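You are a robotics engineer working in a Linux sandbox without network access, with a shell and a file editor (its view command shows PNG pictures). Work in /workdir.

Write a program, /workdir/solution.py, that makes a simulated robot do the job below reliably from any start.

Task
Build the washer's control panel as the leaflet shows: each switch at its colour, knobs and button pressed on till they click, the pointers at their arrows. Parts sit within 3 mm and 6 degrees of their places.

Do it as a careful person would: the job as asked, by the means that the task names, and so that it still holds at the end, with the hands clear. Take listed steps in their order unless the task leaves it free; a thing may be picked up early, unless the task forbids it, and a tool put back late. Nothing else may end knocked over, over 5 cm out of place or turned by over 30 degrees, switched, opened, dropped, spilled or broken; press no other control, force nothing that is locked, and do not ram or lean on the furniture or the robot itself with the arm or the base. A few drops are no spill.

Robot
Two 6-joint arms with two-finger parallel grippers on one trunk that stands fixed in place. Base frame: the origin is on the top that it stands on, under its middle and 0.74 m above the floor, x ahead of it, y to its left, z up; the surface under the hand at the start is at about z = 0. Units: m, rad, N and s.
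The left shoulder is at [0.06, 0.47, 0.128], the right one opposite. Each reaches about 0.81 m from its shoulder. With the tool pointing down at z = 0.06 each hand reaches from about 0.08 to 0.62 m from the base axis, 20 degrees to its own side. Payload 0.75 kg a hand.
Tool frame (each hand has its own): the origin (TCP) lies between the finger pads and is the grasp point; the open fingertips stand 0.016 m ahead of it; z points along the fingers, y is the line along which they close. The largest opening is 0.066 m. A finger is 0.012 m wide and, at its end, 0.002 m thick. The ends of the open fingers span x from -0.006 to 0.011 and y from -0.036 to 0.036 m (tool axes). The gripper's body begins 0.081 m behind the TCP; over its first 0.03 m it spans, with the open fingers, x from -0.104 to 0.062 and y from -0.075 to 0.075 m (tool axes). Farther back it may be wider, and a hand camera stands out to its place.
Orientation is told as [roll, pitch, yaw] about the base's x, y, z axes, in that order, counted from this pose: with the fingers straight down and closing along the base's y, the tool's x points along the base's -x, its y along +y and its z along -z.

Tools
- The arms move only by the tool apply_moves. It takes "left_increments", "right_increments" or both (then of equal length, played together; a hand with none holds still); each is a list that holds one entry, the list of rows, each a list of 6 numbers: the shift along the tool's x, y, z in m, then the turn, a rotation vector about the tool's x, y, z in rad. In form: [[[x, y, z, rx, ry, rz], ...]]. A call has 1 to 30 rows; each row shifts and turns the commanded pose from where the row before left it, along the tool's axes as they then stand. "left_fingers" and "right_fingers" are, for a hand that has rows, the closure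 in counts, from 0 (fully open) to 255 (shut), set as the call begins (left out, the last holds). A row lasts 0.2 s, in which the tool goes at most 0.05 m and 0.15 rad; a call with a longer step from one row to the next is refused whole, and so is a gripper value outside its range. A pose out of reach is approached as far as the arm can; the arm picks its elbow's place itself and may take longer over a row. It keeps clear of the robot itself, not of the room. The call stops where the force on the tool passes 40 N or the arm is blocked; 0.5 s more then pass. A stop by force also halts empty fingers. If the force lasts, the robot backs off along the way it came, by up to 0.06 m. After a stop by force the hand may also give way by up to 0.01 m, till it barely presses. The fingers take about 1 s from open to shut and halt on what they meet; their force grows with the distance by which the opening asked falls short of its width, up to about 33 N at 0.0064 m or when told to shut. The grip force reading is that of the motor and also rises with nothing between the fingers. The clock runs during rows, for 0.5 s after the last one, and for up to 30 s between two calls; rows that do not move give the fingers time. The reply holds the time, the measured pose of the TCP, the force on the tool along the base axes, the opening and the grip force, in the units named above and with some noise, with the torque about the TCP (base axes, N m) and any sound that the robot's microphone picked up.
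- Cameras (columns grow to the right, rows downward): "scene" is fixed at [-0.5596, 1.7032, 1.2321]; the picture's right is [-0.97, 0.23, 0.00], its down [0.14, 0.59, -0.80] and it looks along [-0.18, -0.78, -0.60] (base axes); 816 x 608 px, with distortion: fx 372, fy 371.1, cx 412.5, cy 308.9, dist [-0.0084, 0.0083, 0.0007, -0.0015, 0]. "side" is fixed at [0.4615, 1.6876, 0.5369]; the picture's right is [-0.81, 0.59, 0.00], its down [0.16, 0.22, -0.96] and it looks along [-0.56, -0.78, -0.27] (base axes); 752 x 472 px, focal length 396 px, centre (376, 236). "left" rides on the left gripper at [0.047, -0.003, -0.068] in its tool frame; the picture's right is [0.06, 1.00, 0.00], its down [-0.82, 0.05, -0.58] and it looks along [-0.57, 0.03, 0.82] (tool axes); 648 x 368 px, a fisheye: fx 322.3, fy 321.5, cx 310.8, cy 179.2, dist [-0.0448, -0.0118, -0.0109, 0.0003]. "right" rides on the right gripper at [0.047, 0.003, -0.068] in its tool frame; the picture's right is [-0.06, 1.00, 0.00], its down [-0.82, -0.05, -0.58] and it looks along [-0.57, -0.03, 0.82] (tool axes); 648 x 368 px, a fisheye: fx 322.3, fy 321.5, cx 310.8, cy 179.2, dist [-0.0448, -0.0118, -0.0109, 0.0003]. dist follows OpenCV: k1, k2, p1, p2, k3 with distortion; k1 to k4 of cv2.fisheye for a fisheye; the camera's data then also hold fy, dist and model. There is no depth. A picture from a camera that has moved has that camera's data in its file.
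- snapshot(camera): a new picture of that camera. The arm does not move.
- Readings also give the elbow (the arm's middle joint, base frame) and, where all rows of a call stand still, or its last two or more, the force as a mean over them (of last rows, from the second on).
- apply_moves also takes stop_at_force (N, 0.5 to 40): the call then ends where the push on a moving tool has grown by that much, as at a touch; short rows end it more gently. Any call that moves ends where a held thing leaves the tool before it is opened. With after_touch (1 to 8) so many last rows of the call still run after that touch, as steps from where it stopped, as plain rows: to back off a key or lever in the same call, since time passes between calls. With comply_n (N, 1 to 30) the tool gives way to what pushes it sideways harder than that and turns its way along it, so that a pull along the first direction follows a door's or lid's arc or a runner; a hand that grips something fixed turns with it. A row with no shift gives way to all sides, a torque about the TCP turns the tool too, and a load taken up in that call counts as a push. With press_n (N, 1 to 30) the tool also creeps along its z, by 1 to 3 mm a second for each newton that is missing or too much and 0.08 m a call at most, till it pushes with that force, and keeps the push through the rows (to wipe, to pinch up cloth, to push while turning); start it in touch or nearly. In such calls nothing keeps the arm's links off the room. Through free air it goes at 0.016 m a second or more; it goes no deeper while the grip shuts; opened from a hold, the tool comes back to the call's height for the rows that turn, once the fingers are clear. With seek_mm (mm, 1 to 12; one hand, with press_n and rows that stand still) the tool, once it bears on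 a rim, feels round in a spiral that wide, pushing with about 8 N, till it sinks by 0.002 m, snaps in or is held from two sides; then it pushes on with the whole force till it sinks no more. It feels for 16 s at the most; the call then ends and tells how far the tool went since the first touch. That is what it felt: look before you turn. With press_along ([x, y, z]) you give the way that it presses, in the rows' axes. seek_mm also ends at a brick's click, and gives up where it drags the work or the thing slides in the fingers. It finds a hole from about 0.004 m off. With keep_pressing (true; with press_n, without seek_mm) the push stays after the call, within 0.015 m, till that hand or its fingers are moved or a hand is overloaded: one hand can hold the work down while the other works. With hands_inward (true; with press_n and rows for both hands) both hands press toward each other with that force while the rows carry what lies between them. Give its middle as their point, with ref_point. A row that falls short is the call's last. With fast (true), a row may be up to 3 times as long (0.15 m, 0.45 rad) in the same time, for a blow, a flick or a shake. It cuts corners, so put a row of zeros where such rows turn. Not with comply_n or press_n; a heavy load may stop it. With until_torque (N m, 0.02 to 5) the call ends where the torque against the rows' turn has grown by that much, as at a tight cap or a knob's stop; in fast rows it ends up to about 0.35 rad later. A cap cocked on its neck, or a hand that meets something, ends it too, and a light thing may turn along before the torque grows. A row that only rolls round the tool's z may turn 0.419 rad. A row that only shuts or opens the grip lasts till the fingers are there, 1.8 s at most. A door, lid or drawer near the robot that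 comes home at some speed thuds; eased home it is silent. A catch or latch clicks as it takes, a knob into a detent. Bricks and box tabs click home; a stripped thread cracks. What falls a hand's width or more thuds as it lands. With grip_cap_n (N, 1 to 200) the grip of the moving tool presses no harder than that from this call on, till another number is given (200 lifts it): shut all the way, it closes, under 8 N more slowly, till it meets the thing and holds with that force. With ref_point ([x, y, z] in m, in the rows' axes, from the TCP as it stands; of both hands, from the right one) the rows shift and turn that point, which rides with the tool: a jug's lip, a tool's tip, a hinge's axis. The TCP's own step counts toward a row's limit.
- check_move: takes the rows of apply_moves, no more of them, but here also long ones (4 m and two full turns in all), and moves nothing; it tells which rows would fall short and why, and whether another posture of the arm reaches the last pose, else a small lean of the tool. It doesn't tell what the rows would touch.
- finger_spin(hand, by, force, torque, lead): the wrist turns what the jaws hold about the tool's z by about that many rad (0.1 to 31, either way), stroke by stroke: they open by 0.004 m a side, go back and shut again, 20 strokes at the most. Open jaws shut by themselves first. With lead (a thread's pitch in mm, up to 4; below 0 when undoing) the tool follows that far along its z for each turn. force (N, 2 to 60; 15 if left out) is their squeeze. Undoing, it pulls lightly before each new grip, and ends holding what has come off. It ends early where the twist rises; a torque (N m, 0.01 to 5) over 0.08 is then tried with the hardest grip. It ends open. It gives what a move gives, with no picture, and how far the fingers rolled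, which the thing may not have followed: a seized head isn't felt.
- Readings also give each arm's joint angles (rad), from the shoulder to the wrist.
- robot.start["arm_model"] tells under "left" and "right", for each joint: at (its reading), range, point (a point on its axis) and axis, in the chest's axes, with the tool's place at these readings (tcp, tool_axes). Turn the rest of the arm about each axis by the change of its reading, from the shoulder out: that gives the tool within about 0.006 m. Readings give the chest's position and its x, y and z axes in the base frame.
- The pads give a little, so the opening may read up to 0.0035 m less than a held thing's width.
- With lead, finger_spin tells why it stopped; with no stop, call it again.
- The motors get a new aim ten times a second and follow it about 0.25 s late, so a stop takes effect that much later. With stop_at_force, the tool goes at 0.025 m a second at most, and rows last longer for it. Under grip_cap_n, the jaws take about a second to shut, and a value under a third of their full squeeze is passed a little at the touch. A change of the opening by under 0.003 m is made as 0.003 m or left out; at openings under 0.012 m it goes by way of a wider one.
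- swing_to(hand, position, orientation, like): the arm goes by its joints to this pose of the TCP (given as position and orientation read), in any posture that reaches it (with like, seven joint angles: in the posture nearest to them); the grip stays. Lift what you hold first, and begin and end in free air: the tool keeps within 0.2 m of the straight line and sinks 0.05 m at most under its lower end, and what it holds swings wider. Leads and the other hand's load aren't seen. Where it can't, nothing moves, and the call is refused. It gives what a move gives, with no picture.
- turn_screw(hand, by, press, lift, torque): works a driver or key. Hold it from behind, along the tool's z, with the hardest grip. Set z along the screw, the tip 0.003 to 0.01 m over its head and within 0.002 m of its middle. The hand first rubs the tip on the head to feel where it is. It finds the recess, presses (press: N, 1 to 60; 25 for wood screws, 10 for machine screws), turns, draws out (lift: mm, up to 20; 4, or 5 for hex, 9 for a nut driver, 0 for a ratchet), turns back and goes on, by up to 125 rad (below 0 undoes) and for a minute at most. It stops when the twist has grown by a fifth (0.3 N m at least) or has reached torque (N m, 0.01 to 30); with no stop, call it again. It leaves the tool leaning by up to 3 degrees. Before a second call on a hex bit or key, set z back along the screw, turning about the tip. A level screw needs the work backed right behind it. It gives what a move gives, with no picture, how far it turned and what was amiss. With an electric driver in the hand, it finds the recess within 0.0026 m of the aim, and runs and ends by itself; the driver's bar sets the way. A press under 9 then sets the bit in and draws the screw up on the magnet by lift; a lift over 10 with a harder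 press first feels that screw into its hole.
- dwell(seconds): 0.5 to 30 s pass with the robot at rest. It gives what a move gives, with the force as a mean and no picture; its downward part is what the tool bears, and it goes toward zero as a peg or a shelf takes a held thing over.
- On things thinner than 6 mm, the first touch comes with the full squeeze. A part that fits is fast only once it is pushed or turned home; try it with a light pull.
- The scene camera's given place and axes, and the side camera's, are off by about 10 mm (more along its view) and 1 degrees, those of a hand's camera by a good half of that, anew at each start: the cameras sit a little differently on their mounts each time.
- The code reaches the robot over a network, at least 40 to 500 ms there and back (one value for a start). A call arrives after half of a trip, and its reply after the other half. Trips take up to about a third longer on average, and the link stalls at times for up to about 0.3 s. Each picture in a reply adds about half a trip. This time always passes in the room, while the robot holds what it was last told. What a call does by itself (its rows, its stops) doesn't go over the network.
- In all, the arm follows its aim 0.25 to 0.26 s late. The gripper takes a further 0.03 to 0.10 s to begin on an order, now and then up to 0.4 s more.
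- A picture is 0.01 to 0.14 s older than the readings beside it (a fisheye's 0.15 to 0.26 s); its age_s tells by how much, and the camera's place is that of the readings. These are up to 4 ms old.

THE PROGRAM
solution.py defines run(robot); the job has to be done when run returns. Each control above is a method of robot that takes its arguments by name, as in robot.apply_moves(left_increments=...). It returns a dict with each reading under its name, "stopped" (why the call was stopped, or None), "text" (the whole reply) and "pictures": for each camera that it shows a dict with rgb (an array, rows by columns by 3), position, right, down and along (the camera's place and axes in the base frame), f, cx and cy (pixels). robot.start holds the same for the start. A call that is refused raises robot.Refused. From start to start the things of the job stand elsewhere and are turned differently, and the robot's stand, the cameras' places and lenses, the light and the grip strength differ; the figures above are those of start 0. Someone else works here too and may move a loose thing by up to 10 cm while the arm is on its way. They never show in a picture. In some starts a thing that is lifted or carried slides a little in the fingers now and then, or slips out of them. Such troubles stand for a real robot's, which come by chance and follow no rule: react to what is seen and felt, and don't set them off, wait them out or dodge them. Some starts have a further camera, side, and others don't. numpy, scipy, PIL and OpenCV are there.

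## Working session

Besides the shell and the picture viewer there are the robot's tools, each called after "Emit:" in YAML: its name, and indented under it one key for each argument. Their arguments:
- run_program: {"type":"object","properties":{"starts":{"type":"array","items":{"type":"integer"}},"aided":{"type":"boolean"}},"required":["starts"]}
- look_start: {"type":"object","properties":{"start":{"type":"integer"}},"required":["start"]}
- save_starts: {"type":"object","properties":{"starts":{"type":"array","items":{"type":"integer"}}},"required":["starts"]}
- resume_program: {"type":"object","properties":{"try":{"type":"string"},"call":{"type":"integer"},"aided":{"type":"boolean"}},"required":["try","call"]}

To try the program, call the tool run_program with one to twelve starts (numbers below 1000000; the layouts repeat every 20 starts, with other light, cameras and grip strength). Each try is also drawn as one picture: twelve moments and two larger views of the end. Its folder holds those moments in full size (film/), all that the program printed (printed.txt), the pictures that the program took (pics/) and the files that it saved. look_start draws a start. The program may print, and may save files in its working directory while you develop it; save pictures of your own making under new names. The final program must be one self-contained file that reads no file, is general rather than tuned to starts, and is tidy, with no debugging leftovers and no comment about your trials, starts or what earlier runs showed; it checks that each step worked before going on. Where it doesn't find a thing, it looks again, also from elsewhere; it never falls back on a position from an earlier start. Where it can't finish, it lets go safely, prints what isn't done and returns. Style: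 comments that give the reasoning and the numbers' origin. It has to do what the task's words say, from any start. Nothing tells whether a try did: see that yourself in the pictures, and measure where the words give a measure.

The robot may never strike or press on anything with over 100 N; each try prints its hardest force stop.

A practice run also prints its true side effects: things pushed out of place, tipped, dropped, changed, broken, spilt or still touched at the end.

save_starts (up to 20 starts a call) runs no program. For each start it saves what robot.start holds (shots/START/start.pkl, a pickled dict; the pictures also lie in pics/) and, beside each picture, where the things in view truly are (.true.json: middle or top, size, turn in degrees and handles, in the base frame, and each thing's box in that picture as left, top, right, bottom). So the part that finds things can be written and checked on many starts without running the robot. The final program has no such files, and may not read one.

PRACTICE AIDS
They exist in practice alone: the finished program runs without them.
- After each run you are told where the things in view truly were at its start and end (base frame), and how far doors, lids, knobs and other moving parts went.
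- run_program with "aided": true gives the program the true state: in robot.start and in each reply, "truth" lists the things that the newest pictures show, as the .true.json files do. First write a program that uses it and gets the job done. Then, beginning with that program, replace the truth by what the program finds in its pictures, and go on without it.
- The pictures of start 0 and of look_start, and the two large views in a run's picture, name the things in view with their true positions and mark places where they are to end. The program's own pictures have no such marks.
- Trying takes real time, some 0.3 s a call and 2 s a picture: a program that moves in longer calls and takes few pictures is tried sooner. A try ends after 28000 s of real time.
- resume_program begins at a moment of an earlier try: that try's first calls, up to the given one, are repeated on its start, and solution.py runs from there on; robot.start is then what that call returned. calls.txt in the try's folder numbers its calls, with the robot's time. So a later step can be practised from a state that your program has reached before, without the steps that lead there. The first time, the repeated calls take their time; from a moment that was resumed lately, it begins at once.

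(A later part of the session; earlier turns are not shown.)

```bash
cd /workdir && ls && wc -l src/*.py && cat src/80_job.py
```

```text
a1.py
a2.py
a3.py
a4.py
a5.py
a6.py
a7.py
a8.py
a9.py
b1.py
b10.py
b2.py
b3.py
b4.py
b5.py
b6.py
b7.py
b8.py
b9.py
build.py
c1.pkl
c10.py
c11.py
c2.py
c3.pkl
c3.py
c4.py
c5.py
c6.py
c7.py
c8.py
c9.pkl
c9.py
cal.py
dev.py
ed.py
exp
fa1.py
fake.py
geo.py
h1.py
h2.py
h3.py
lay.py
ld.py
lib.py
lint.py
mont.py
old
pics
plot.py
runs
rv.py
shots
sim.py
solution.py
src
st.py
start0
t1.py
t2.py
t3.py
v
   110 src/10_geometry.py
   139 src/20_shapes.py
   121 src/25_parts.py
   158 src/40_edges.py
   100 src/45_views.py
   251 src/47_things.py
   206 src/50_arm.py
   170 src/60_hand.py
   112 src/70_plan.py
   650 src/80_job.py
  2017 total
# ---------------------------------------------------------------------------
# The job
# ---------------------------------------------------------------------------

# What the leaflet puts on each switch's shaft.
ON_SHAFTS = {"blue": "small knob", "red": "small knob", "black": "large knob", "yellow": "small knob",
             "green": "button"}
# The fingers open this much wider than the part that they take or let go of.
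PLAY = 12 * MM
# The least gap that the hand keeps to other things.
ROOM = 1.5 * MM
# Views of the chassis: heading (from the shoulder's), elevation, distance. Varied views calibrate best.
STUDY_VIEWS = [(0, 58, 0.25), (-55, 60, 0.2), (55, 60, 0.2), (-120, 55, 0.19), (120, 55, 0.19), (0, 75, 0.22),
               (0, 45, 0.22), (-35, 50, 0.3), (35, 50, 0.3), (0, 42, 0.33)]


def fixtures():
    """Points on the mast, the arms' feet, the wall and the leaflet, which leans back from x = 0.49 at the nearest."""
    ring = np.c_[spin(X, np.arange(12) * 30 * DEG), np.zeros(12)]
    mast = [0.035 * ring + Z * z for z in np.arange(0, 0.5, 0.02)]
    feet = [0.06 * ring + [0.06, y, z] for y in (-0.47, 0.47) for z in np.arange(0, 0.2, 0.02)]
    leaflet = [[0.49 + 0.5 * z, y, z] for y in np.arange(-0.22, 0.33, 0.03) for z in np.arange(0.05, 0.28, 0.02)]
    wall = [[x, -0.6, z] for x in np.arange(0, 0.7, 0.03) for z in np.arange(0, 0.35, 0.03)]
    return np.concatenate([*mast, *feet, leaflet, wall])


def survey_poses(hand):
    """From these the camera sees its half of the bench, in three strips between the fingers."""
    return [viewpoint([x, y * hand.sign, 0], 0, 75 * DEG, 0.3) for x, y in [(0.32, 0.43), (0.3, 0.25), (0.26, 0.08)]]


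class Job:
    def __init__(self, robot):
        self.left, self.right = self.hands = [Hand(robot, side) for side in ("left", "right")]
        self.calibration = Calibration(self.hands)
        self.chassis, self.fascia = Chassis(), Fascia()
        self.switches = [Switch(colour) for colour in SLOTS]
        self.caps = [Cap(kind, colour) for colour, kind in ON_SHAFTS.items()]
        self.parts = [self.chassis, *self.switches, self.fascia, *self.caps]
        self.fixtures, self.rims = fixtures(), np.zeros((0, 3))

    def do(self):
        """The switches lie on the left hand's side and the rest on the right's; the chassis goes to each in turn."""
        self.survey()
        covers = [self.fascia, *self.caps]
        for _ in range(3):
            self.install(self.left, self.switches)
            self.bring_chassis(self.right, covers)
            if self.inspect(self.right, self.switches):
                break
        else:
            raise Trouble("the switches don't stay in their pockets")
        self.install(self.right, covers)
        self.inspect(self.right, covers)

    # -- What is where ------------------------------------------------------

    def use(self, hand):
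        for other in self.hands:
            if other is not hand:
                other.park()

    def others(self, part):
        """The other things that stand on the bench; what is fitted to the chassis counts as one with it."""
        return [other for other in self.parts if other is not part and other.pose is not None
                and (other is self.chassis or not other.fitted)]

    def obstacles(self, but=None):
        parts = [part for part in self.parts if part is not but and part.pose is not None]
        return np.concatenate([self.fixtures, self.rims] + [carry(part.pose, part.shape.points[::2]) for part in parts])

    def can_go(self, hand, pose, but=None):
        """Whether the open hand reaches a pose with 20 mm of room around it."""
        return hand.reaches(pose) and clearance(hand_shape(OPENING), pose, self.obstacles(but)) > 0.02

    def set_chassis(self, pose):
        for part in self.parts:
            if part.fitted:
                part.pose = pose @ part.seat

    def top_plate(self):
        """The panel's topmost plate, and its shape with what is fitted so far."""
        plate = self.fascia if self.fascia.fitted else self.chassis
        load = [part for part in self.parts if part.fitted and part is not plate]
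        return plate, plate.shape.bearing([(part.shape, (part.seat - plate.seat)[:3, 3]) for part in load])

    def chassis_hidden(self):
        """Whether the fascia lies loose across the chassis."""
        return (self.fascia.pose is not None and not self.fascia.fitted
                and any(self.chassis.covers(self.fascia.pose @ frame(x * X), 0.04) for x in (-0.1, 0, 0.1)))

    def survey(self):
        """Looks over the whole bench, calibrates both hands on the chassis, and finds trays and parts."""
        views = {}
        for hand in self.hands:
            self.use(hand)
            if not any(hand.travel(pose) and hand.tune_camera() for pose in survey_poses(hand)):
                raise Trouble(f"the {hand.side} camera doesn't show its fingers")
            views[hand] = [hand.look() for pose in survey_poses(hand) if hand.travel(pose)]
            for view in views[hand]:
                self.sight_chassis(view, BENCH)
            if self.chassis.pose is None:
                self.search(hand, self.chassis)
            self.study(hand, 6)
        for hand, sticks in zip(self.hands, [(), (-80, 80)]):
            for view in views[hand]:
                view.place()
            area = np.array([[0.22, 0.48], np.sort(np.array([0.15, 0.5]) * hand.sign)]).T
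            self.rims = np.concatenate([self.rims, tray_edges(views[hand], area, sticks)])
        # Large things come first, so that no part of them is taken for a small one.
        for part in [self.fascia, *self.switches, *sorted(self.caps, key=lambda cap: cap.name)]:
            hand = self.left if part in self.switches else self.right
            fit = best_of(fit for view in views[hand] for fit in part.spot(view, BENCH, self.others(part)))
            part.pose = fit.place if good(fit, 0.4) else None
            note_part("surveyed", part, fit)  # dev

    def sight_chassis(self, view, area):
        """Tells whether a view shows the chassis. If so, it adds to the calibration."""
        view.place()
        plate, shape = self.top_plate()
        guesses = plate.guesses(view, area) if plate is self.chassis else []
        if plate.pose is not None:
            guesses.append(plate.pose)
        fit = best_of(view.fit(shape, guess, weights(15, 5), 9) for guess in guesses)
        note("sight", view.hand.side, fit and fit.match, fit and fit.size)  # dev
        # A sighting needs about a third of the chassis in view.
        if not good(fit, 0.55) or fit.size < 70:
            return False
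        self.set_chassis(self.calibration.add(fit, plate.seat))
        note_part("sighted", self.chassis, None)  # dev
        return True

    def study(self, hand, count):
        """Takes so many sightings of the chassis, from different sides, and gives their views."""
        self.use(hand)
        hand.open_to(OPENING)
        views = []
        for turn, elevation, distance in STUDY_VIEWS:
            middle = self.chassis.pose[:3, 3]
            heading = np.arctan2(*(middle - hand.chain.shoulder)[1::-1]) + turn * DEG
            pose = viewpoint(middle, heading, elevation * DEG, distance)
            if self.can_go(hand, pose) and hand.travel(pose):
                view = hand.look()
                if self.sight_chassis(view, area_around(self.chassis.pose, 0.15)):
                    views.append(view)
            if len(views) == count:
                break
        if not views:
            self.search(hand, self.chassis)
        return views

    def locate(self, view, part, area, least):
        """The fit of a loose part, whichever way it lies in an area, if a view shows it at least so well; or None."""
        others = self.others(part)
        known = [] if part.pose is None else [part.pose]
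        floors = [(FLOOR, others, 0)]
        if known and self.chassis.covers(part.pose, 0.03):
            # Lost over the panel, it may have dropped into its seat, or lie anywhere but on a fitted part.
            known.append(self.chassis.pose @ part.seat)
            top, riders = (WALL_TOP + FASCIA_TOP, self.caps) if self.fascia.fitted else (POCKET_TOP - 4, self.switches)
            loose = [other for other in others if other is not self.chassis]
            floors.append((top * MM, loose + [rider for rider in riders if rider.fitted], 0.05))
        fits = [(part.fit_loose(view, pose, others), 0) for pose in known]
        for (floor, beside, doubt), lie in product(floors, LIES):
            fits += [(fit, doubt + LIES[lie][1]) for fit in part.spot(view, area, beside, floor, lie)
                     if floor == FLOOR or self.chassis.covers(fit.place, 0.02)]

        def merit(entry):
            fit, doubt = entry
            return fit.worth - doubt - 0.08 * sum(alike(fit.place, ghost) for ghost in part.ghosts)

        # The best few get a second go, free to lean on something.
        lean, doubt = LIES["leaning"]
        fits += [(part.fit_loose(view, fit.place, others, lean), doubt) for fit, _ in sorted(fits, key=merit)[-4:]]
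        best = max(fits, key=merit, default=None)
        return best[0] if best and merit(best) > least else None

    def search(self, hand, part):
        """Looks for a thing from above its last place, then all over the bench."""
        self.use(hand)
        hand.open_to(OPENING)
        targets = [] if part.pose is None else [part.pose[:3, 3] * [1, 1, 0]]
        targets += [np.array([x, y * hand.sign, 0]) for x in (0.36, 0.2) for y in (0.4, 0.25, 0.1, -0.05)]
        for turn in (0, 70, -70):
            for target in targets:
                heading = np.arctan2(*(target - hand.chain.shoulder)[1::-1]) + turn * DEG
                poses = [viewpoint(target, heading, elevation * DEG, 0.24) for elevation in (75, 60, 45)]
                pose = next((pose for pose in poses if self.can_go(hand, pose, part)), None)
                if pose is None or not hand.travel(pose):
                    continue
                view = hand.look()
                if part is self.chassis:
                    if self.sight_chassis(view, BENCH):
                        return
                    continue
                fit = self.locate(view, part, BENCH, 0.43)
                note_part("searched", part, fit)  # dev
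                if fit is not None:
                    part.pose = fit.place
                    return
        raise Trouble(f"the {part.name} is nowhere to be seen")

    # -- Sliding the chassis ------------------------------------------------

    def bring_chassis(self, worker, parts):
        """Slides the chassis, if need be, till the worker reaches the empty seats of these parts."""
        parts = [part for part in parts if not part.fitted]
        for slides in range(10):
            place = np.r_[self.chassis.pose[:2, 3], yaw_of(self.chassis.pose)]
            if np.all(shortfalls(worker, place[None], parts, TILTS.max()) < 0):
                if slides and worker is self.left:
                    self.study(worker, 3)
                return
            loose = [carry(part.pose, part.shape.points[::12]) for part in self.others(self.chassis)]
            points = np.concatenate([self.fixtures[:12], self.rims[::3], *loose])[:, :2]
            plan = plan_slides(place, worker, parts, self.hands, points[np.abs(points[:, 1]) < 0.35])
            note("plan", [(hand.side, hitch * 1e3, shift * 1e3) for hand, hitch, shift in plan])  # dev
            if not plan:
                break
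            try:
                self.slide(*plan[0])
            except Trouble as trouble:
                print("Sliding the chassis:", trouble)
                self.let_go(plan[0][0])
            self.study(plan[0][0], 1)
        raise Trouble(f"the chassis can't be brought within the {worker.side} hand's reach")

    def slide(self, hand, hitch, shift):
        def path():
            count = round(np.linalg.norm(shift) / STRIDE)
            start = np.r_[self.chassis.pose[:2, 3], yaw_of(self.chassis.pose)][None]
            places = accumulate(range(count), lambda rows, _: slid(rows, hitch, shift / count), initial=start)
            return [upright([*rows[0, :2], 0], rows[0, 2]) for rows in places]

        self.use(hand)
        grasps = [grasp_at(hitch / MM, turn * DEG, tilt) for turn in (90, -90) for tilt in TILTS]
        grasps = self.rank_grasps(hand, self.chassis, grasps, path()[::-3] + path()[:1], -2 * MM)
        if not grasps:
            raise Trouble(f"the {hand.side} hand can't get at it")
        grasp = grasps[0]
        note("grasp chassis", *DETAIL[grasp.tobytes()])  # dev
        hand.open_to(OPENING)
        hand.go(aloft(self.chassis.pose @ grasp))
        before = self.chassis.pose
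        self.check_panel(hand.look())
        if moved_by(before, self.chassis.pose) > 0.01:
            raise Trouble("it has been moved")
        self.take_hold(hand, self.chassis, grasp)
        poses = [pose @ grasp for pose in path()]
        for pose in poses[::-2][-2::-1]:
            if not hand.move(pose, 8 * MM, free=False):
                raise Trouble("it is stuck")
            note("  sliding", tw(twist_between(pose, hand.tool)), hand.force, hand.width * 1e3)  # dev
        # The soft arm trails its command under the load, so the command has to go beyond the end.
        beyond = np.zeros(3)
        for _ in range(3):
            short = (poses[-1] - hand.tool)[:3, 3] * [1, 1, 0]
            if np.linalg.norm(short) > 4 * MM:
                beyond += 0.8 * short
                hand.move(frame(beyond) @ poses[-1], 8 * MM, free=False)
                note("  beyond", tw(twist_between(poses[-1], hand.tool)), hand.force, hand.width * 1e3)  # dev
        self.set_chassis(path()[-1])
        self.calibration.moved(self.chassis.pose)
        self.let_go(hand)

    # -- Taking and letting go ----------------------------------------------

    def rank_grasps(self, hand, part, grasps, poses, room=ROOM):
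        """Those grasps that serve at all these poses of a part, the best first: least stretch and lean, most room."""
        obstacles = np.concatenate([self.fixtures, self.rims]) if part is self.chassis else self.obstacles(part)
        nearby = [obstacles[np.linalg.norm(obstacles - pose[:3, 3], axis=1) < 0.5] for pose in poses]
< truncated lines 347-423 >
...sn't in the fingers")

    def let_go(self, hand):
        """Opens a little, without a jerk from the strained joints, and lifts the hand clear."""
        hand.relax()
        hand.open_to(min(hand.width + PLAY - 2 * MM, OPENING))
        hand.load = None
        hand.move(raised(hand.tool, 0.02), 6 * MM, free=False)
        hand.move(aloft(hand.tool), 0.02)
        hand.open_to(OPENING)

    def unload(self, hand):
        """Empties a hand after a mishap. A loose part that it still holds is set down first."""
        part = hand.load
        if part is not None and not part.fitted:
            # A stop may have halted the fingers.
            hand.open_to(0)
            part.pose = hand.tool @ part.grip
            note("RECOVER", part.name, part.pose[:3, 3] * 1e3, hand.width * 1e3)  # dev
            with suppress(Trouble):
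                self.check_hold(hand, part)
                self.set_down(hand, part, [*part.homes, *self.stopovers(hand, part)])
        self.let_go(hand)

    def pick(self, hand, part):
        """Takes a loose part, after a last look at it. Gives the grasp and stopover that plan_move chose."""
        for _ in range(5):
            grasp, stopover = self.plan_move(hand, part)
            hand.open_to(OPENING)
            hand.go(raised(part.pose @ grasp @ frame(-0.02 * Z), 0.03))
            ghosts, part.ghosts = part.ghosts, []
            fit = self.locate(hand.look(), part, area_around(part.pose, 0.03), 0.46)
            note_part("hover", part, fit)  # dev
            if fit is None:
                part.ghosts = ghosts + [part.pose]
                part.tried_grasps.append(grasp)
                self.search(hand, part)
                continue
            before, part.pose = part.pose, fit.place
            # Otherwise the grasp was chosen for another pose, and the view was a poor one.
            if alike(before, part.pose) and self.rank_grasps(hand, part, [grasp], [part.pose], -2 * MM):
                if stopover is None and not self.chassis.covers(part.pose, 0.01):
                    part.homes = [part.pose]
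                part.tried_grasps.append(grasp)
                self.take_hold(hand, part, grasp)
                return grasp, stopover
        raise Trouble(f"the {part.name} couldn't be made out")

    def set_down(self, hand, part, places):
        """Sets a held part down at the first of some places that the hand gets to, or else where it is."""
        hand.relax()
        grasp = inverse(part.grip)
        arrivals = (place for place in places if self.rank_grasps(hand, part, [grasp], [place], -2 * MM)
                    and hand.travel(raised(place, 0.02) @ grasp, roomy=part is self.fascia))
        place = next(arrivals, None)
        held = hand.tool @ part.grip
        if place is None:
            place = part.lying(carry(held, part.middle) * [1, 1, 0], held[:3, :3])
        self.sink(hand, part, place, (held - place)[2, 3])
        part.pose = hand.tool @ part.grip

    # -- Fitting --------------------------------------------------------------

    def check_panel(self, view, held=()):
        """Brings the panel's pose up to date from a close view of its topmost plate."""
        plate, shape = self.top_plate()
        pose = levelled(self.chassis.pose) @ plate.seat
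        starts = [frame(shift * MM) @ pose for shift in (0 * Z, 3 * X, -3 * X, 3 * Y, -3 * Y)]
        fit = best_of(view.fit(shape, pose, weights([3, 3, 0.8], [0.2, 0.2, 1]), 3, held, start) for start in starts)
        note_part("panel", plate, fit)  # dev
        if not good(fit, FAIR_MATCH):
            raise Trouble("the panel isn't where it was")
        self.set_chassis(fit.place @ inverse(plate.seat))

    def install(self, hand, parts):
        """Fits those parts that aren't in yet, in their order. After a mishap it starts afresh with that part."""
        self.bring_chassis(hand, parts)
        for part in parts:
            attempts = iter(range(9))
            while not part.fitted:
                if next(attempts, None) is None:
                    raise Trouble(f"the {part.name} couldn't be fitted")
                try:
                    self.attempt(hand, part)
                except Trouble as trouble:
                    print(f"Fitting the {part.name}:", trouble)
                    note("TROUBLE", part.name, trouble)  # dev
                    self.recover(hand, part)
                    self.bring_chassis(hand, parts)

    def attempt(self, hand, part):
        """Takes a part to its seat, or to a stopover on the way there."""
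        self.use(hand)
        hand.heard = ""
        if part.pose is None:
            self.search(hand, part)
        if part is self.fascia and not self.chassis_hidden():
            self.preview(hand)
        grasp, stopover = self.pick(hand, part)
        if stopover is None:
            self.insert(hand, part, grasp)
            self.let_go(hand)
            self.confirm(hand, part)
        else:
            self.set_down(hand, part, [stopover])
            self.let_go(hand)
            self.search(hand, part)

    def recover(self, hand, part):
        """Leaves the hand empty and clear, and the places of panel and part freshly known."""
        # After its click a knob must never be pulled: it would bring switch and fascia with it.
        part.fitted = isinstance(part, Cap) and "snap" in hand.heard
        self.unload(hand)
        if not part.fitted:
            self.search(hand, part)
        if not self.chassis_hidden():
            self.calibration.moved(self.chassis.pose)
            self.study(hand, 1)

    def preview(self, hand):
        """A held fascia hides the chassis. So the hand looks first, from where it is going to be."""
        grasp, _ = self.plan_move(hand, self.fascia)
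        hand.open_to(OPENING)
        hand.go(raised(self.chassis.pose @ self.fascia.seat @ grasp, 0.03))
        self.check_panel(hand.look())

    def see_held(self, hand, part, grasp):
        """Finds out how a part sits in the fingers, and where the panel under it is."""
        self.check_hold(hand, part)
        view = hand.look()
        fit = part.fit_held(view, hand.tool, grasp, part.grip)
        note_part("held", part, fit, tw(twist_between(hand.tool @ inverse(grasp), fit.place)))  # dev
        if not good(fit, FAIR_MATCH):
            raise Trouble("it sits askew in the fingers")
        part.pose, part.grip = fit.place, inverse(hand.tool) @ fit.place
        if part is not self.fascia:
            self.check_panel(view, [part])

    def insert(self, hand, part, grasp):
        """Brings a held part to its seat. If it stays on the rim, it is lifted, seen anew and aimed a little aside."""
        hover = 0.03 if part is self.fascia else part.rim + 0.014
        hand.go(raised(self.chassis.pose @ part.seat, hover) @ grasp, roomy=part is self.fascia)
        for aside in [0 * X, 0 * X, X, -X, Y, -Y]:
            self.see_held(hand, part, grasp)
            seat = self.chassis.pose @ part.seat
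            aim = seat @ frame(0.9 * MM * aside)
            height = self.sink(hand, part, aim, self.line_up(hand, part, aim))
            # It is stopped either by the rim or by the seat; half way between them tells which.
            for _ in range(2):
                if height > part.rim / 2 and "snap" not in hand.heard:
                    height = self.wriggle(hand, part, aim, height)
            if height < part.rim / 2 or "snap" in hand.heard:
                break
            hand.relax()
            hand.move(raised(hand.tool, hover - (hand.tool @ part.grip - seat)[2, 3]), 6 * MM, free=False)
        else:
            raise Trouble("it doesn't go in")
        if isinstance(part, Cap):
            self.set_pointer(hand, part, grasp)
            self.press(hand, max(height, 1 * MM) + 3 * MM)

    def step(self, hand, part, pose, free):
        """Eases a held part to a pose. Gives by how much it is then off that pose, as a twist."""
        hand.ease(pose @ inverse(part.grip), pose[:3, 3], free)
        self.check_hold(hand, part)
        offset = twist_between(pose, hand.tool @ part.grip)
        note("  z", pose[2, 3] * 1e3 - part.seat[2, 3] * 1e3, tw(offset), hand.force, hand.width * 1e3, hand.heard)  # dev
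        return offset

    def line_up(self, hand, part, seat):
        """Brings a held part just above the rim of its seat, and gives its height above the seat there.

        Each step down is also a chance to aim better. They get shorter till the aim is good.
        """
        level = max((hand.tool @ part.grip - seat)[2, 3] - 3 * MM, part.rim + 8 * MM)
        hand.move(raised(seat, level) @ inverse(part.grip), 6 * MM)
        for _ in range(12):
            level -= np.clip((level - part.rim - 2 * MM) / 2.5, 0.3 * MM, 3 * MM)
            offset = self.step(hand, part, raised(seat, level), level > part.rim + 1.5 * MM)
            if level < part.rim + 4 * MM and np.hypot(*offset[:2]) < 0.4 * MM and abs(offset[5]) < 0.3 * DEG:
                break
        return level

    def sink(self, hand, part, seat, level):
        """Lowers a held part from a level above a seat till it is stopped, and gives its height then."""
        behind = 0
        # The arm pushes with about 2 N for each millimetre that it stays behind.
        while behind < 2.5 * MM and level > -9 * MM:
            level -= 2 * MM
            behind = self.step(hand, part, raised(seat, level), False)[2]
        return level + behind

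    def wriggle(self, hand, part, seat, height):
        """Frees a part that is caught at a height above its seat, and gives the height to which it then sinks.

        Friction can hold it on the very bevel that should guide it. Shifted and rocked under a light push, it slips.
        """
        level = height - 3 * MM
        # A long part is rocked less, so that its ends rise by 1.5 mm at most.
        rock = min(2 * DEG, 1.5 * MM / part.half[0])
        for (shift, turn), way in product([(2 * MM, 0), (0, rock)], (X, Y, -X, -Y)):
            if self.step(hand, part, raised(seat, level) @ frame(shift * way, rot(turn * way)), False)[2] < 1.5 * MM:
                break
        note("  wriggled", height * 1e3)  # dev
        return self.sink(hand, part, seat, level)

    def set_pointer(self, hand, part, grasp):
        """The click fixes a knob as it stands, so its pointer is checked just before."""
        for _ in range(3):
            if part.name == "button" or "snap" in hand.heard:
                return
            self.see_held(hand, part, grasp)
            turn = wrap(yaw_of(self.chassis.pose) - yaw_of(part.pose))
            note("  pointer", turn / DEG, tw(twist_between(self.chassis.pose @ part.seat, part.pose)))  # dev
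            if abs(turn) < 2 * DEG:
                return
            hand.move(part.pose @ upright([0, 0, 0], turn) @ inverse(part.grip), free=False)

    def press(self, hand, way):
        """Pushes down, 2 N at a time, till the click comes or the hand has sunk by that way."""
        start = hand.tool[2, 3]
        # A knob clicks at about 15 N, within 1.5 mm.
        for _ in range(20):
            if "snap" in hand.heard or hand.force[2] > 32 or hand.tool[2, 3] < start - way or not hand.bear(2 * MM):
                break
            note("  press", (hand.tool[2, 3] - start) * 1e3, hand.force, hand.width * 1e3, hand.heard)  # dev

    def push_home(self, hand, part):
        """Where the fingers slid down a knob before it clicked, their shut tips push on its top."""
        top = raised(self.chassis.pose @ part.seat, part.height)[:3, 3]
        pose = frame(top, hand.tool[:3, :3]) @ frame(-TIPS)
        hand.open_to(0)
        hand.move(raised(pose, 0.02), 0.015)
        for level in np.arange(12, -7, -2) * MM:
            hand.ease(raised(pose, level), top + level * Z, level > 7 * MM)
            if hand.tool[2, 3] > pose[2, 3] + level + 2.5 * MM:
                self.press(hand, 4 * MM)
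                break
        hand.relax()
        hand.move(aloft(hand.tool), 0.015, free=False)
        hand.open_to(OPENING)

    def find_placed(self, view, part):
        """Where a view shows a part near its seat, as a twist from the seat; or None."""
        if part is not self.fascia:
            self.check_panel(view, [] if part.fitted else [part])
        seat = self.chassis.pose @ part.seat
        fit = part.fit_placed(view, seat, [each for each in self.parts if each.fitted and each is not part])
        note_part("CONFIRM", part, fit, tw(twist_between(seat, fit.place)))  # dev
        return twist_between(seat, fit.place) if good(fit, FAIR_MATCH) else None

    def confirm(self, hand, part):
        """Checks by eye and ear that a part sits in its place, and counts it to the panel."""
        part.pose = self.chassis.pose @ part.seat
        offset = self.find_placed(hand.look(), part)
        if offset is not None:
            part.pose = nudged(self.chassis.pose @ part.seat, offset)
        if isinstance(part, Cap):
            if "snap" not in hand.heard and offset is not None and abs(offset[5]) < 5 * DEG:
                self.push_home(hand, part)
            if "snap" not in hand.heard:
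                raise Trouble("it doesn't click")
        elif offset is None or not seated(part, offset):
            raise Trouble("it doesn't sit in its place")
        part.fitted = True
        self.set_chassis(self.chassis.pose)

    def inspect(self, hand, parts):
        """Looks the panel over from several sides. Tells whether each of the parts was seen in its seat."""
        unseen = list(parts)
        for view in self.study(hand, 3):
            view.place()
            offsets = {part: self.find_placed(view, part) for part in unseen}
            unseen = [part for part, offset in offsets.items() if offset is None or not seated(part, offset)]
        note("INSPECTED, unseen:", [part.name for part in unseen])  # dev
        for part in unseen:
            part.fitted = False
        return not unseen


def seated(part, offset):
    """Whether a part at this twist from its seat is in. It has 1 mm of play, and the pictures add as much again."""
    ends = carry(frame(offset[:3], rot(offset[3:])), np.outer([-1, 1], X) * part.half[0])
    turn = np.linalg.norm(offset[3:] * [1, 1, part.name != "button"])
    # Caught on a rim or a pin, it would stand 8 mm too high there.
    return np.hypot(*offset[:2]) < 2.5 * MM and ends[:, 2].max() < 4.5 * MM and turn < 6 * DEG


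def run(robot):
    robot = Recorder(robot)  # dev
    job = Job(robot)
    try:
        job.do()
    except (Trouble, robot.Refused) as trouble:
        print("Stopped:", trouble)
    for hand in job.hands:
        with suppress(Trouble, robot.Refused):
            if hand.load is not None:
                job.unload(hand)
            hand.park()
    missing = [part.name for part in job.parts if not part.fitted]
    print("Not fitted: " + ", ".join(missing) if missing else "The panel is built.")
    robot.save()  # dev
```

```bash
cd /workdir && cat src/47_things.py && cat c5.py
```

```text
# ---------------------------------------------------------------------------
# The things of the job: how each is found in a picture, held and seated
# ---------------------------------------------------------------------------

# Where things can lie: between the mast and the leaflet, and short of the wall on the right.
BENCH = np.array([[0.06, -0.56], [0.54, 0.6]])
# Most small parts stand on a tray's floor, which is this high.
FLOOR = 4 * MM
# Right fits find half of the expected edges or more, wrong ones up to a third. The fair match is
# for things that have to be within a few millimetres of a known place, where chance does less.
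GOOD_MATCH, FAIR_MATCH = 0.5, 0.35
DOWN = np.diag([-1.0, 1, -1])
# The middle of that part of the pads which does the holding, and of the fingertips, in the tool frame.
PAD = np.array([0.003, 0, 0.010])
TIPS = np.array([0.0035, 0, 0.016])
# Leaning the hand gains up to 0.09 m of reach; any more and its body comes down on the shafts.
TILTS = np.array([0, 9, -9, 17, -17, 25, -25]) * DEG
# How a loose part can lie: by how many degrees its lean is then open, and how much better it has to fit.
# Among many guesses some fit by chance, so the less likely ones have to fit better.
LIES = {"standing": (1, 0.02), "tipped": (1, 0.08), "leaning": (15, 0.12)}


def circle(count):
    return np.arange(count) * 2 * np.pi / count


def grasp_at(point_mm, turn, tilt):
    """The tool's pose on a part: the pads at a point, closing along a turned y, the hand leaning about that line."""
    return frame(np.array(point_mm) * MM, rot(Z * turn) @ rot(Y * tilt) @ DOWN) @ frame(-PAD)


def grasps_around(point_mm, turns):
    """Grasps from all sides for a part that may lie any way; the shallow ones keep the fingertips off the floor."""
    return [grasp_at(point_mm, turn, tilt) @ frame(-back * MM * Z)
            for back, turn, tilt in product((0, 4), turns, circle(36))]


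def best_of(fits):
    return max(fits, key=lambda fit: fit.worth, default=None)


def good(fit, least=GOOD_MATCH):
    return fit is not None and fit.worth > least


class Part:
    """A thing of the job: its shape and, once seen, its pose in the base frame.

    seat is its place in the chassis's frame, rim the height above that from which it is guided
    (or stopped), and half its body's half sizes. With its grasps it can be brought to its seat;
    the spare ones only serve to move it to a better place.
    """

    # How far (degrees) it may turn about its upright in the fingers.
    roll = 0.6
    spare_grasps = ()

    def __init__(self, name, shape, seat_mm, rim_mm, half_mm):
        self.name, self.shape, self.on_panel = name, shape, shape
        self.seat, self.rim, self.half = frame(np.array(seat_mm) * MM), rim_mm * MM, np.array(half_mm) * MM
        self.middle = Z * self.half[2]
        # The grip is its pose in the tool frame while it is held.
        self.pose = self.grip = None
        self.fitted = False
        # Where it can be put back, where a closer look didn't show it, and how the hand has gone for it.
        self.homes, self.ghosts, self.tried_grasps = [], [], []

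    def covers(self, pose, margin):
        """Whether a pose lies over or under this part's footprint."""
        place = np.r_[pose[:2, 3], self.pose[2, 3]]
        return np.all(np.abs(carry(inverse(self.pose), place))[:2] < self.half[:2] + margin)

    def lying(self, spot, axes):
        """Its pose with these axes, its middle over a spot and its lowest point level with that."""
        lowest = ((self.shape.points - self.middle) @ axes[2]).min()
        return frame(spot - Z * lowest, axes) @ frame(-self.middle)

    def spot(self, view, area, others, floor=FLOOR, lie="standing"):
        """The fits of this part wherever on an area of a floor the view hints at it and no other part is."""
        return [self.fit_loose(view, guess, others, LIES[lie][0]) for guess in self.guesses(view, area, floor, lie)
                if not any(other.covers(guess @ frame(self.middle), 3 * MM) for other in others)]

    def fit_loose(self, view, guess, others, lean=1):
        firmness = weights([6, 6, 2 + lean / 4], [lean, lean, 20], guess[:3, :3].T)
        return view.fit(self.shape_at(guess), guess, firmness, 5, others)

    def shape_at(self, pose):
        return self.on_panel if carry(pose, self.middle)[2] > WALL_TOP * MM else self.shape

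    def fit_held(self, view, tool, grasp, grip):
        """Finds the part in the fingers, which took it by a grasp and had it last at a grip.

        The pads centre it and square it up, but it may slide along them, most of all downward.
        """
        firmness = weights([3, 0.5, 2.5], [0.6, 1, self.roll], rot(Z * np.arctan2(-grasp[0, 1], grasp[1, 1])))
        taken = tool @ inverse(grasp)
        slides = [taken @ frame(-Z * slide * MM) for slide in (0, 4, 8, 12)]
        starts = [(taken, tool @ grip)] + [(taken, taken @ frame(side * 3 * MM * grasp[:3, 0])) for side in (-1, 1)]
        return best_of(view.fit(self.on_panel, prior, firmness, 3, start=start)
                       for prior, start in starts + list(zip(slides, slides)))

    def fit_placed(self, view, seat, others):
        """Finds the part in or on top of its seat."""
        starts = [frame(shift * MM) @ seat for shift in (0 * Z, 4 * Z, 8 * Z, 2 * X, -2 * X, 2 * Y, -2 * Y)]
        return best_of(view.fit(self.on_panel, seat, weights([2, 2, 3], 3), 3, others, start) for start in starts)


class Switch(Part):
    def __init__(self, colour):
        super().__init__(f"{colour} switch", switch_shape(colour), (SLOTS[colour], 0, PLATE_TOP),
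                         POCKET_TOP - PLATE_TOP, (switch_half_width(colour), 11.9, SWITCH_TOP / 2))
        self.colour = colour
        # The fingertips keep 3.5 mm above the pocket's rim.
        self.grasps = [grasp_at((0, 0, 17.5), turn, tilt) for turn in (0, np.pi) for tilt in TILTS]
        self.spare_grasps = grasps_around((0, 0, 12), circle(4))

    def width(self, grasp):
        return 2 * np.abs(grasp[:3, 1]) @ self.half

    def guesses(self, view, area, floor, lie):
        # Tipped, it lies on one of three sides, or on its terminals and its shaft's tip.
        ways = {"standing": [0 * X], "tipped": [X * 90, Y * 90, -Y * 90, -X * 116],
                "leaning": [X * 22, -X * 22, Y * 22, -Y * 22]}[lie]
        seeds = TopView([view], floor + 0.011, area, 0.03).patches(self.colour, (13, 13), count=3)
        return [self.lying(seed[:3, 3] + Z * floor, rot(Z * yaw) @ rot(way * DEG))
                for seed in seeds for way in ways for yaw in circle(12)]


class Cap(Part):
    """A knob or the button."""

    roll = 10

    def __init__(self, kind, colour):
        radius, height, _ = CAPS[kind]
        self.cue = "teal" if kind == "button" else "grey"
        # Pressed home, it keeps 1 mm above the fascia.
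        seat = WALL_TOP + FASCIA_TOP + 1
        super().__init__(kind, cap_shape(kind, self.cue), (SLOTS[colour], 0, seat), PLATE_TOP + SHAFT_TOP - seat,
                         (radius, radius, height / 2))
        self.radius, self.height = radius * MM, height * MM
        # Against the grey fascia its colour tells nothing.
        self.on_panel = cap_shape(kind, "any")
        self.grasps = [grasp_at((0, 0, height - 5.5), turn, tilt) for turn in circle(24) for tilt in TILTS]
        self.spare_grasps = grasps_around((0, 0, height / 2), circle(24))

    def width(self, grasp):
        return 2 * self.radius

    def guesses(self, view, area, floor, lie):
        tilt, count = {"standing": (0, 1), "tipped": (90, 12), "leaning": (28, 10)}[lie]
        ways = [rot(Z * yaw) @ rot(X * tilt * DEG) for yaw in circle(count)]
        seeds = TopView([view], floor + 0.01, area, 0.04).patches(self.cue, self.half[:2] / MM, count=10, most=0.4)
        return [self.lying(seed[:3, 3] + Z * floor, way) for seed in seeds for way in ways]

    def fit_loose(self, view, guess, others, lean=1):
        """The outline leaves open which end is which and where the pointer is; the colours tell both."""
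        first = super().fit_loose(view, self.pointing(view, guess), others, lean)
        if not good(first, 0.15):
            return first
        pose = self.top_first(view, first.place)
        # Its rims are easily taken for one another, which puts it a little too near or too far.
        toward = unit((view.base_cam - pose)[:3, 3] * [1, 1, 0])
        return best_of(view.fit(self.shape_at(pose), self.pointing(view, frame(shift * MM * toward) @ pose),
                                weights(2, [lean, lean, 5]), 2, others) for shift in (0, 2.5, -2.5))

    def top_first(self, view, pose):
        """The pose, turned end over end if the dark hole for the shaft isn't where it should be."""
        facing = unit(carry(inverse(pose), view.base_cam[:3, 3]) - self.middle)[2]
        ring = rot(np.outer(circle(12), Z)) @ X
        points = carry(pose, np.array([1.2 * MM * ring, 0.6 * self.radius * ring]) + Z * self.height * (facing > 0))
        if abs(facing) < 0.3 or not view.clear(carry(view.cam_base, points[0])).all():
            return pose
        middle, around = np.percentile(view.colours(points).sum(axis=2), 70, axis=1)
        return pose @ frame(2 * self.middle, rot(X * np.pi)) if (middle < 0.6 * around) == (facing > 0) else pose

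    def pointing(self, view, pose):
        """The pose, turned so that its y runs along the teal pointer, if that is in view. The button has none."""
        if self.name == "button" or carry(inverse(pose), view.base_cam[:3, 3])[2] < 2 * self.height:
            return pose
        angles = circle(90)
        lines = rot(np.outer(angles, Z)) @ Y
        points = lines[:, None] * np.linspace(0.3, 0.85, 8)[:, None] * self.radius + Z * self.height
        teal = (view.colours(carry(pose, points)) @ CUES["teal"]).mean(axis=1)
        peak = np.maximum(teal - (teal.max() + np.median(teal)) / 2, 0)
        return pose @ upright([0, 0, 0], np.angle(peak @ np.exp(1j * angles)))


class Fascia(Part):
    def __init__(self):
        # Its holes pass the shafts with 2 mm to spare; the chassis's pins, 8 mm high, are the close fit.
        super().__init__("fascia", fascia_shape(), (0, 0, WALL_TOP), 8, (140, 42, FASCIA_TOP / 2))
        self.grasps = [grasp_at((0, LIP_Y, 13), turn, tilt) for turn in (0, np.pi) for tilt in TILTS]

    def width(self, grasp):
        return 5.8 * MM

    def guesses(self, view, area, floor, lie):
        seeds = TopView([view], 0.015, area, 0.16).patches("grey", (140, 43), circle(48)[:24], 3, 0.35)
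        # It lies on two sticks, 14 mm up, or has slid off them with its lip down; fallen, it may lie on anything.
        ways = {"standing": [(0.014, 0), (0.014, 18 * DEG)], "tipped": [(0.002, 0), (0.04, 0)],
                "leaning": [(0.025, -15 * DEG), (0.025, 25 * DEG)]}[lie]
        return [seed @ upright([0, 0, height], yaw) @ frame([x, 0, 0], rot(-X * tilt))
                for seed in seeds for yaw in (0, np.pi) for height, tilt in ways for x in (-0.012, 0, 0.012)]

    def fit_loose(self, view, guess, others, lean=1):
        """Any long straight thing fits its outline; only the fascia also has teal arrows."""
        fit = view.fit(self.shape, guess, weights([15, 8, 5], [8 + lean / 2, 3 + lean / 2, 6]), 12, others)
        arrows = np.array([(x, 25.4, FASCIA_TOP) for colour, x in SLOTS.items() if colour != "green"]) * MM
        arrows = arrows[view.clear(carry(fit.pose, arrows))]
        on, beside = (view.colours(carry(fit.place, arrows + aside * MM * X)) for aside in (0, 9))
        # An arrow's contrast is 0.05 to 0.35, by how near it is.
        if not len(arrows) or ((on - beside) @ CUES["teal"] / (beside.mean(axis=1) + 25)).min() < 0.03:
            fit.match *= 0.6
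        return fit


class Chassis(Part):
    def __init__(self):
        super().__init__("chassis", chassis_shape(), (0, 0, 0), 0, (138, 46, WALL_TOP / 2))
        self.fitted = True

    def width(self, grasp):
        return 11.3 * MM

    def guesses(self, view, area):
        """Any two of the coloured patches fix a pose. Their true spacing also corrects the camera's height."""
        top, eye = TopView([view], PLATE_TOP * MM, area + [[-0.1], [0.1]], 0.03), view.base_cam[:3, 3]
        found = [(SLOTS[colour] * MM, raised(seed, PLATE_TOP * MM)[:3, 3])
                 for colour in ("blue", "red", "yellow", "green") for seed in top.patches(colour, (11, 11), count=3)]
        poses = []
        for (x, first), (other_x, second) in permutations(found, 2):
            scale = (other_x - x) / (np.linalg.norm(second - first) + 1e-9)
            if 0.75 < scale < 1.35:
                middle = upright(eye + scale * ((first + second) / 2 - eye), np.arctan2(*(second - first)[1::-1]))
                poses.append(middle @ frame([-(x + other_x) / 2, 31 * MM, -PLATE_TOP * MM]))
        return poses


def tray_edges(views, area, sticks):
    """Points around the rim of the tray that stands in an area, and around the sticks that bear the fascia.

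    The tray is 310 by 250 mm, and rim and sticks are 14 mm high. It is found to about 3 mm, which is added.
    """
    found = TopView(views, 0.012, area, 0.17).patches("beige", (154, 124), np.arange(-12, 13, 1.5) * DEG, 1, 0.15, 12)
    boxes = [((0, 0), (153.5 + out, 123.5 + out)) for out in (-4, 0, 4)] + [((x, -65), (8, 53)) for x in sticks]
    corners = np.array([(1, 1), (-1, 1), (-1, -1), (1, -1), (1, 1)])
    points = np.concatenate([middle + np.linspace(start, end, int(np.abs(end - start) @ half / 4)) * half
                             for middle, half in boxes for start, end in zip(corners, corners[1:])])
    note("tray", [(pose[:2, 3] * 1e3, yaw_of(pose) / DEG) for pose in found])  # dev
    return carry(found[0], np.c_[points, np.full(len(points), 14)] * MM) if found else np.zeros((0, 3))
"""planning test for parts lying any way"""
import sys
src=open('/workdir/sim.py').read().split("os.makedirs('/tmp/sim'")[0]
exec(src)
import time,collections
def note(*a): pass
def note_move(*a): pass
rng=np.random.default_rng(int(sys.argv[1]))
res=collections.defaultdict(list)
for it in range(int(sys.argv[2])):
    st=int(rng.integers(20)); f=Fake(st); job=Job(f)
    used=set()
    for p in job.parts:
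        k=next(i for i,t in enumerate(f.things) if p.name in t['name'] and 'tray' not in t['name'] and i not in used); used.add(k); p.pose=f.things[k]['T']
    rims=[]
    for t in f.things:
        if 'tray' in t['name']:
            c=np.array([(1,1),(-1,1),(-1,-1),(1,-1),(1,1)])
            for out in (-4,0,4):
                for a,b in zip(c,c[1:]): rims.append(carry(t['T'],np.c_[np.linspace(a,b,70)*[123.5+out,153.5+out],np.full(70,14)]*MM))
    job.rims=np.concatenate(rims)
    part=rng.choice(job.switches+job.caps); hand=job.left if part in job.switches else job.right
    job.set_chassis(upright([0.3,0.05*hand.sign,0],90*DEG))
    ways=[0*X,X*90,Y*90,-Y*90,-X*116] if part in job.switches else [0*X,X*90,X*180,X*180]
    way=ways[rng.integers(len(ways))]
    for _ in range(100):
        spot=part.pose[:3,3]*[1,1,0]+np.r_[rng.uniform(-.08,.08,2),FLOOR]
        pose=part.lying(spot,rot(Z*rng.uniform(0,7))@rot(way*DEG)@(rot(Z*rng.uniform(0,7)) if part in job.caps else np.eye(3)))
        if clearance(part.shape,pose,job.obstacles(part))>0.002: break
    part.pose=pose; t0=time.time()
    try:
        g,stop=job.plan_move(hand,part); r='direct' if stop is None else 'stop%d'%round(tilt_of(stop)/DEG)
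    except Trouble as e: r='FAIL'; print('fail',st,part.name,way,pose[:3,3]*1e3,yaw_of(pose)/DEG,'gap',clearance(part.shape,pose,job.obstacles(part))*1e3,'r',np.hypot(*(pose[:3,3]-hand.chain.shoulder)[:2])*1e3,flush=True)
    res[(part.name.replace('blue ','').replace('red ','').replace('black ','').replace('yellow ',''),tuple(way))].append((r,round(time.time()-t0)))
for k in sorted(res): print(k,res[k])
```

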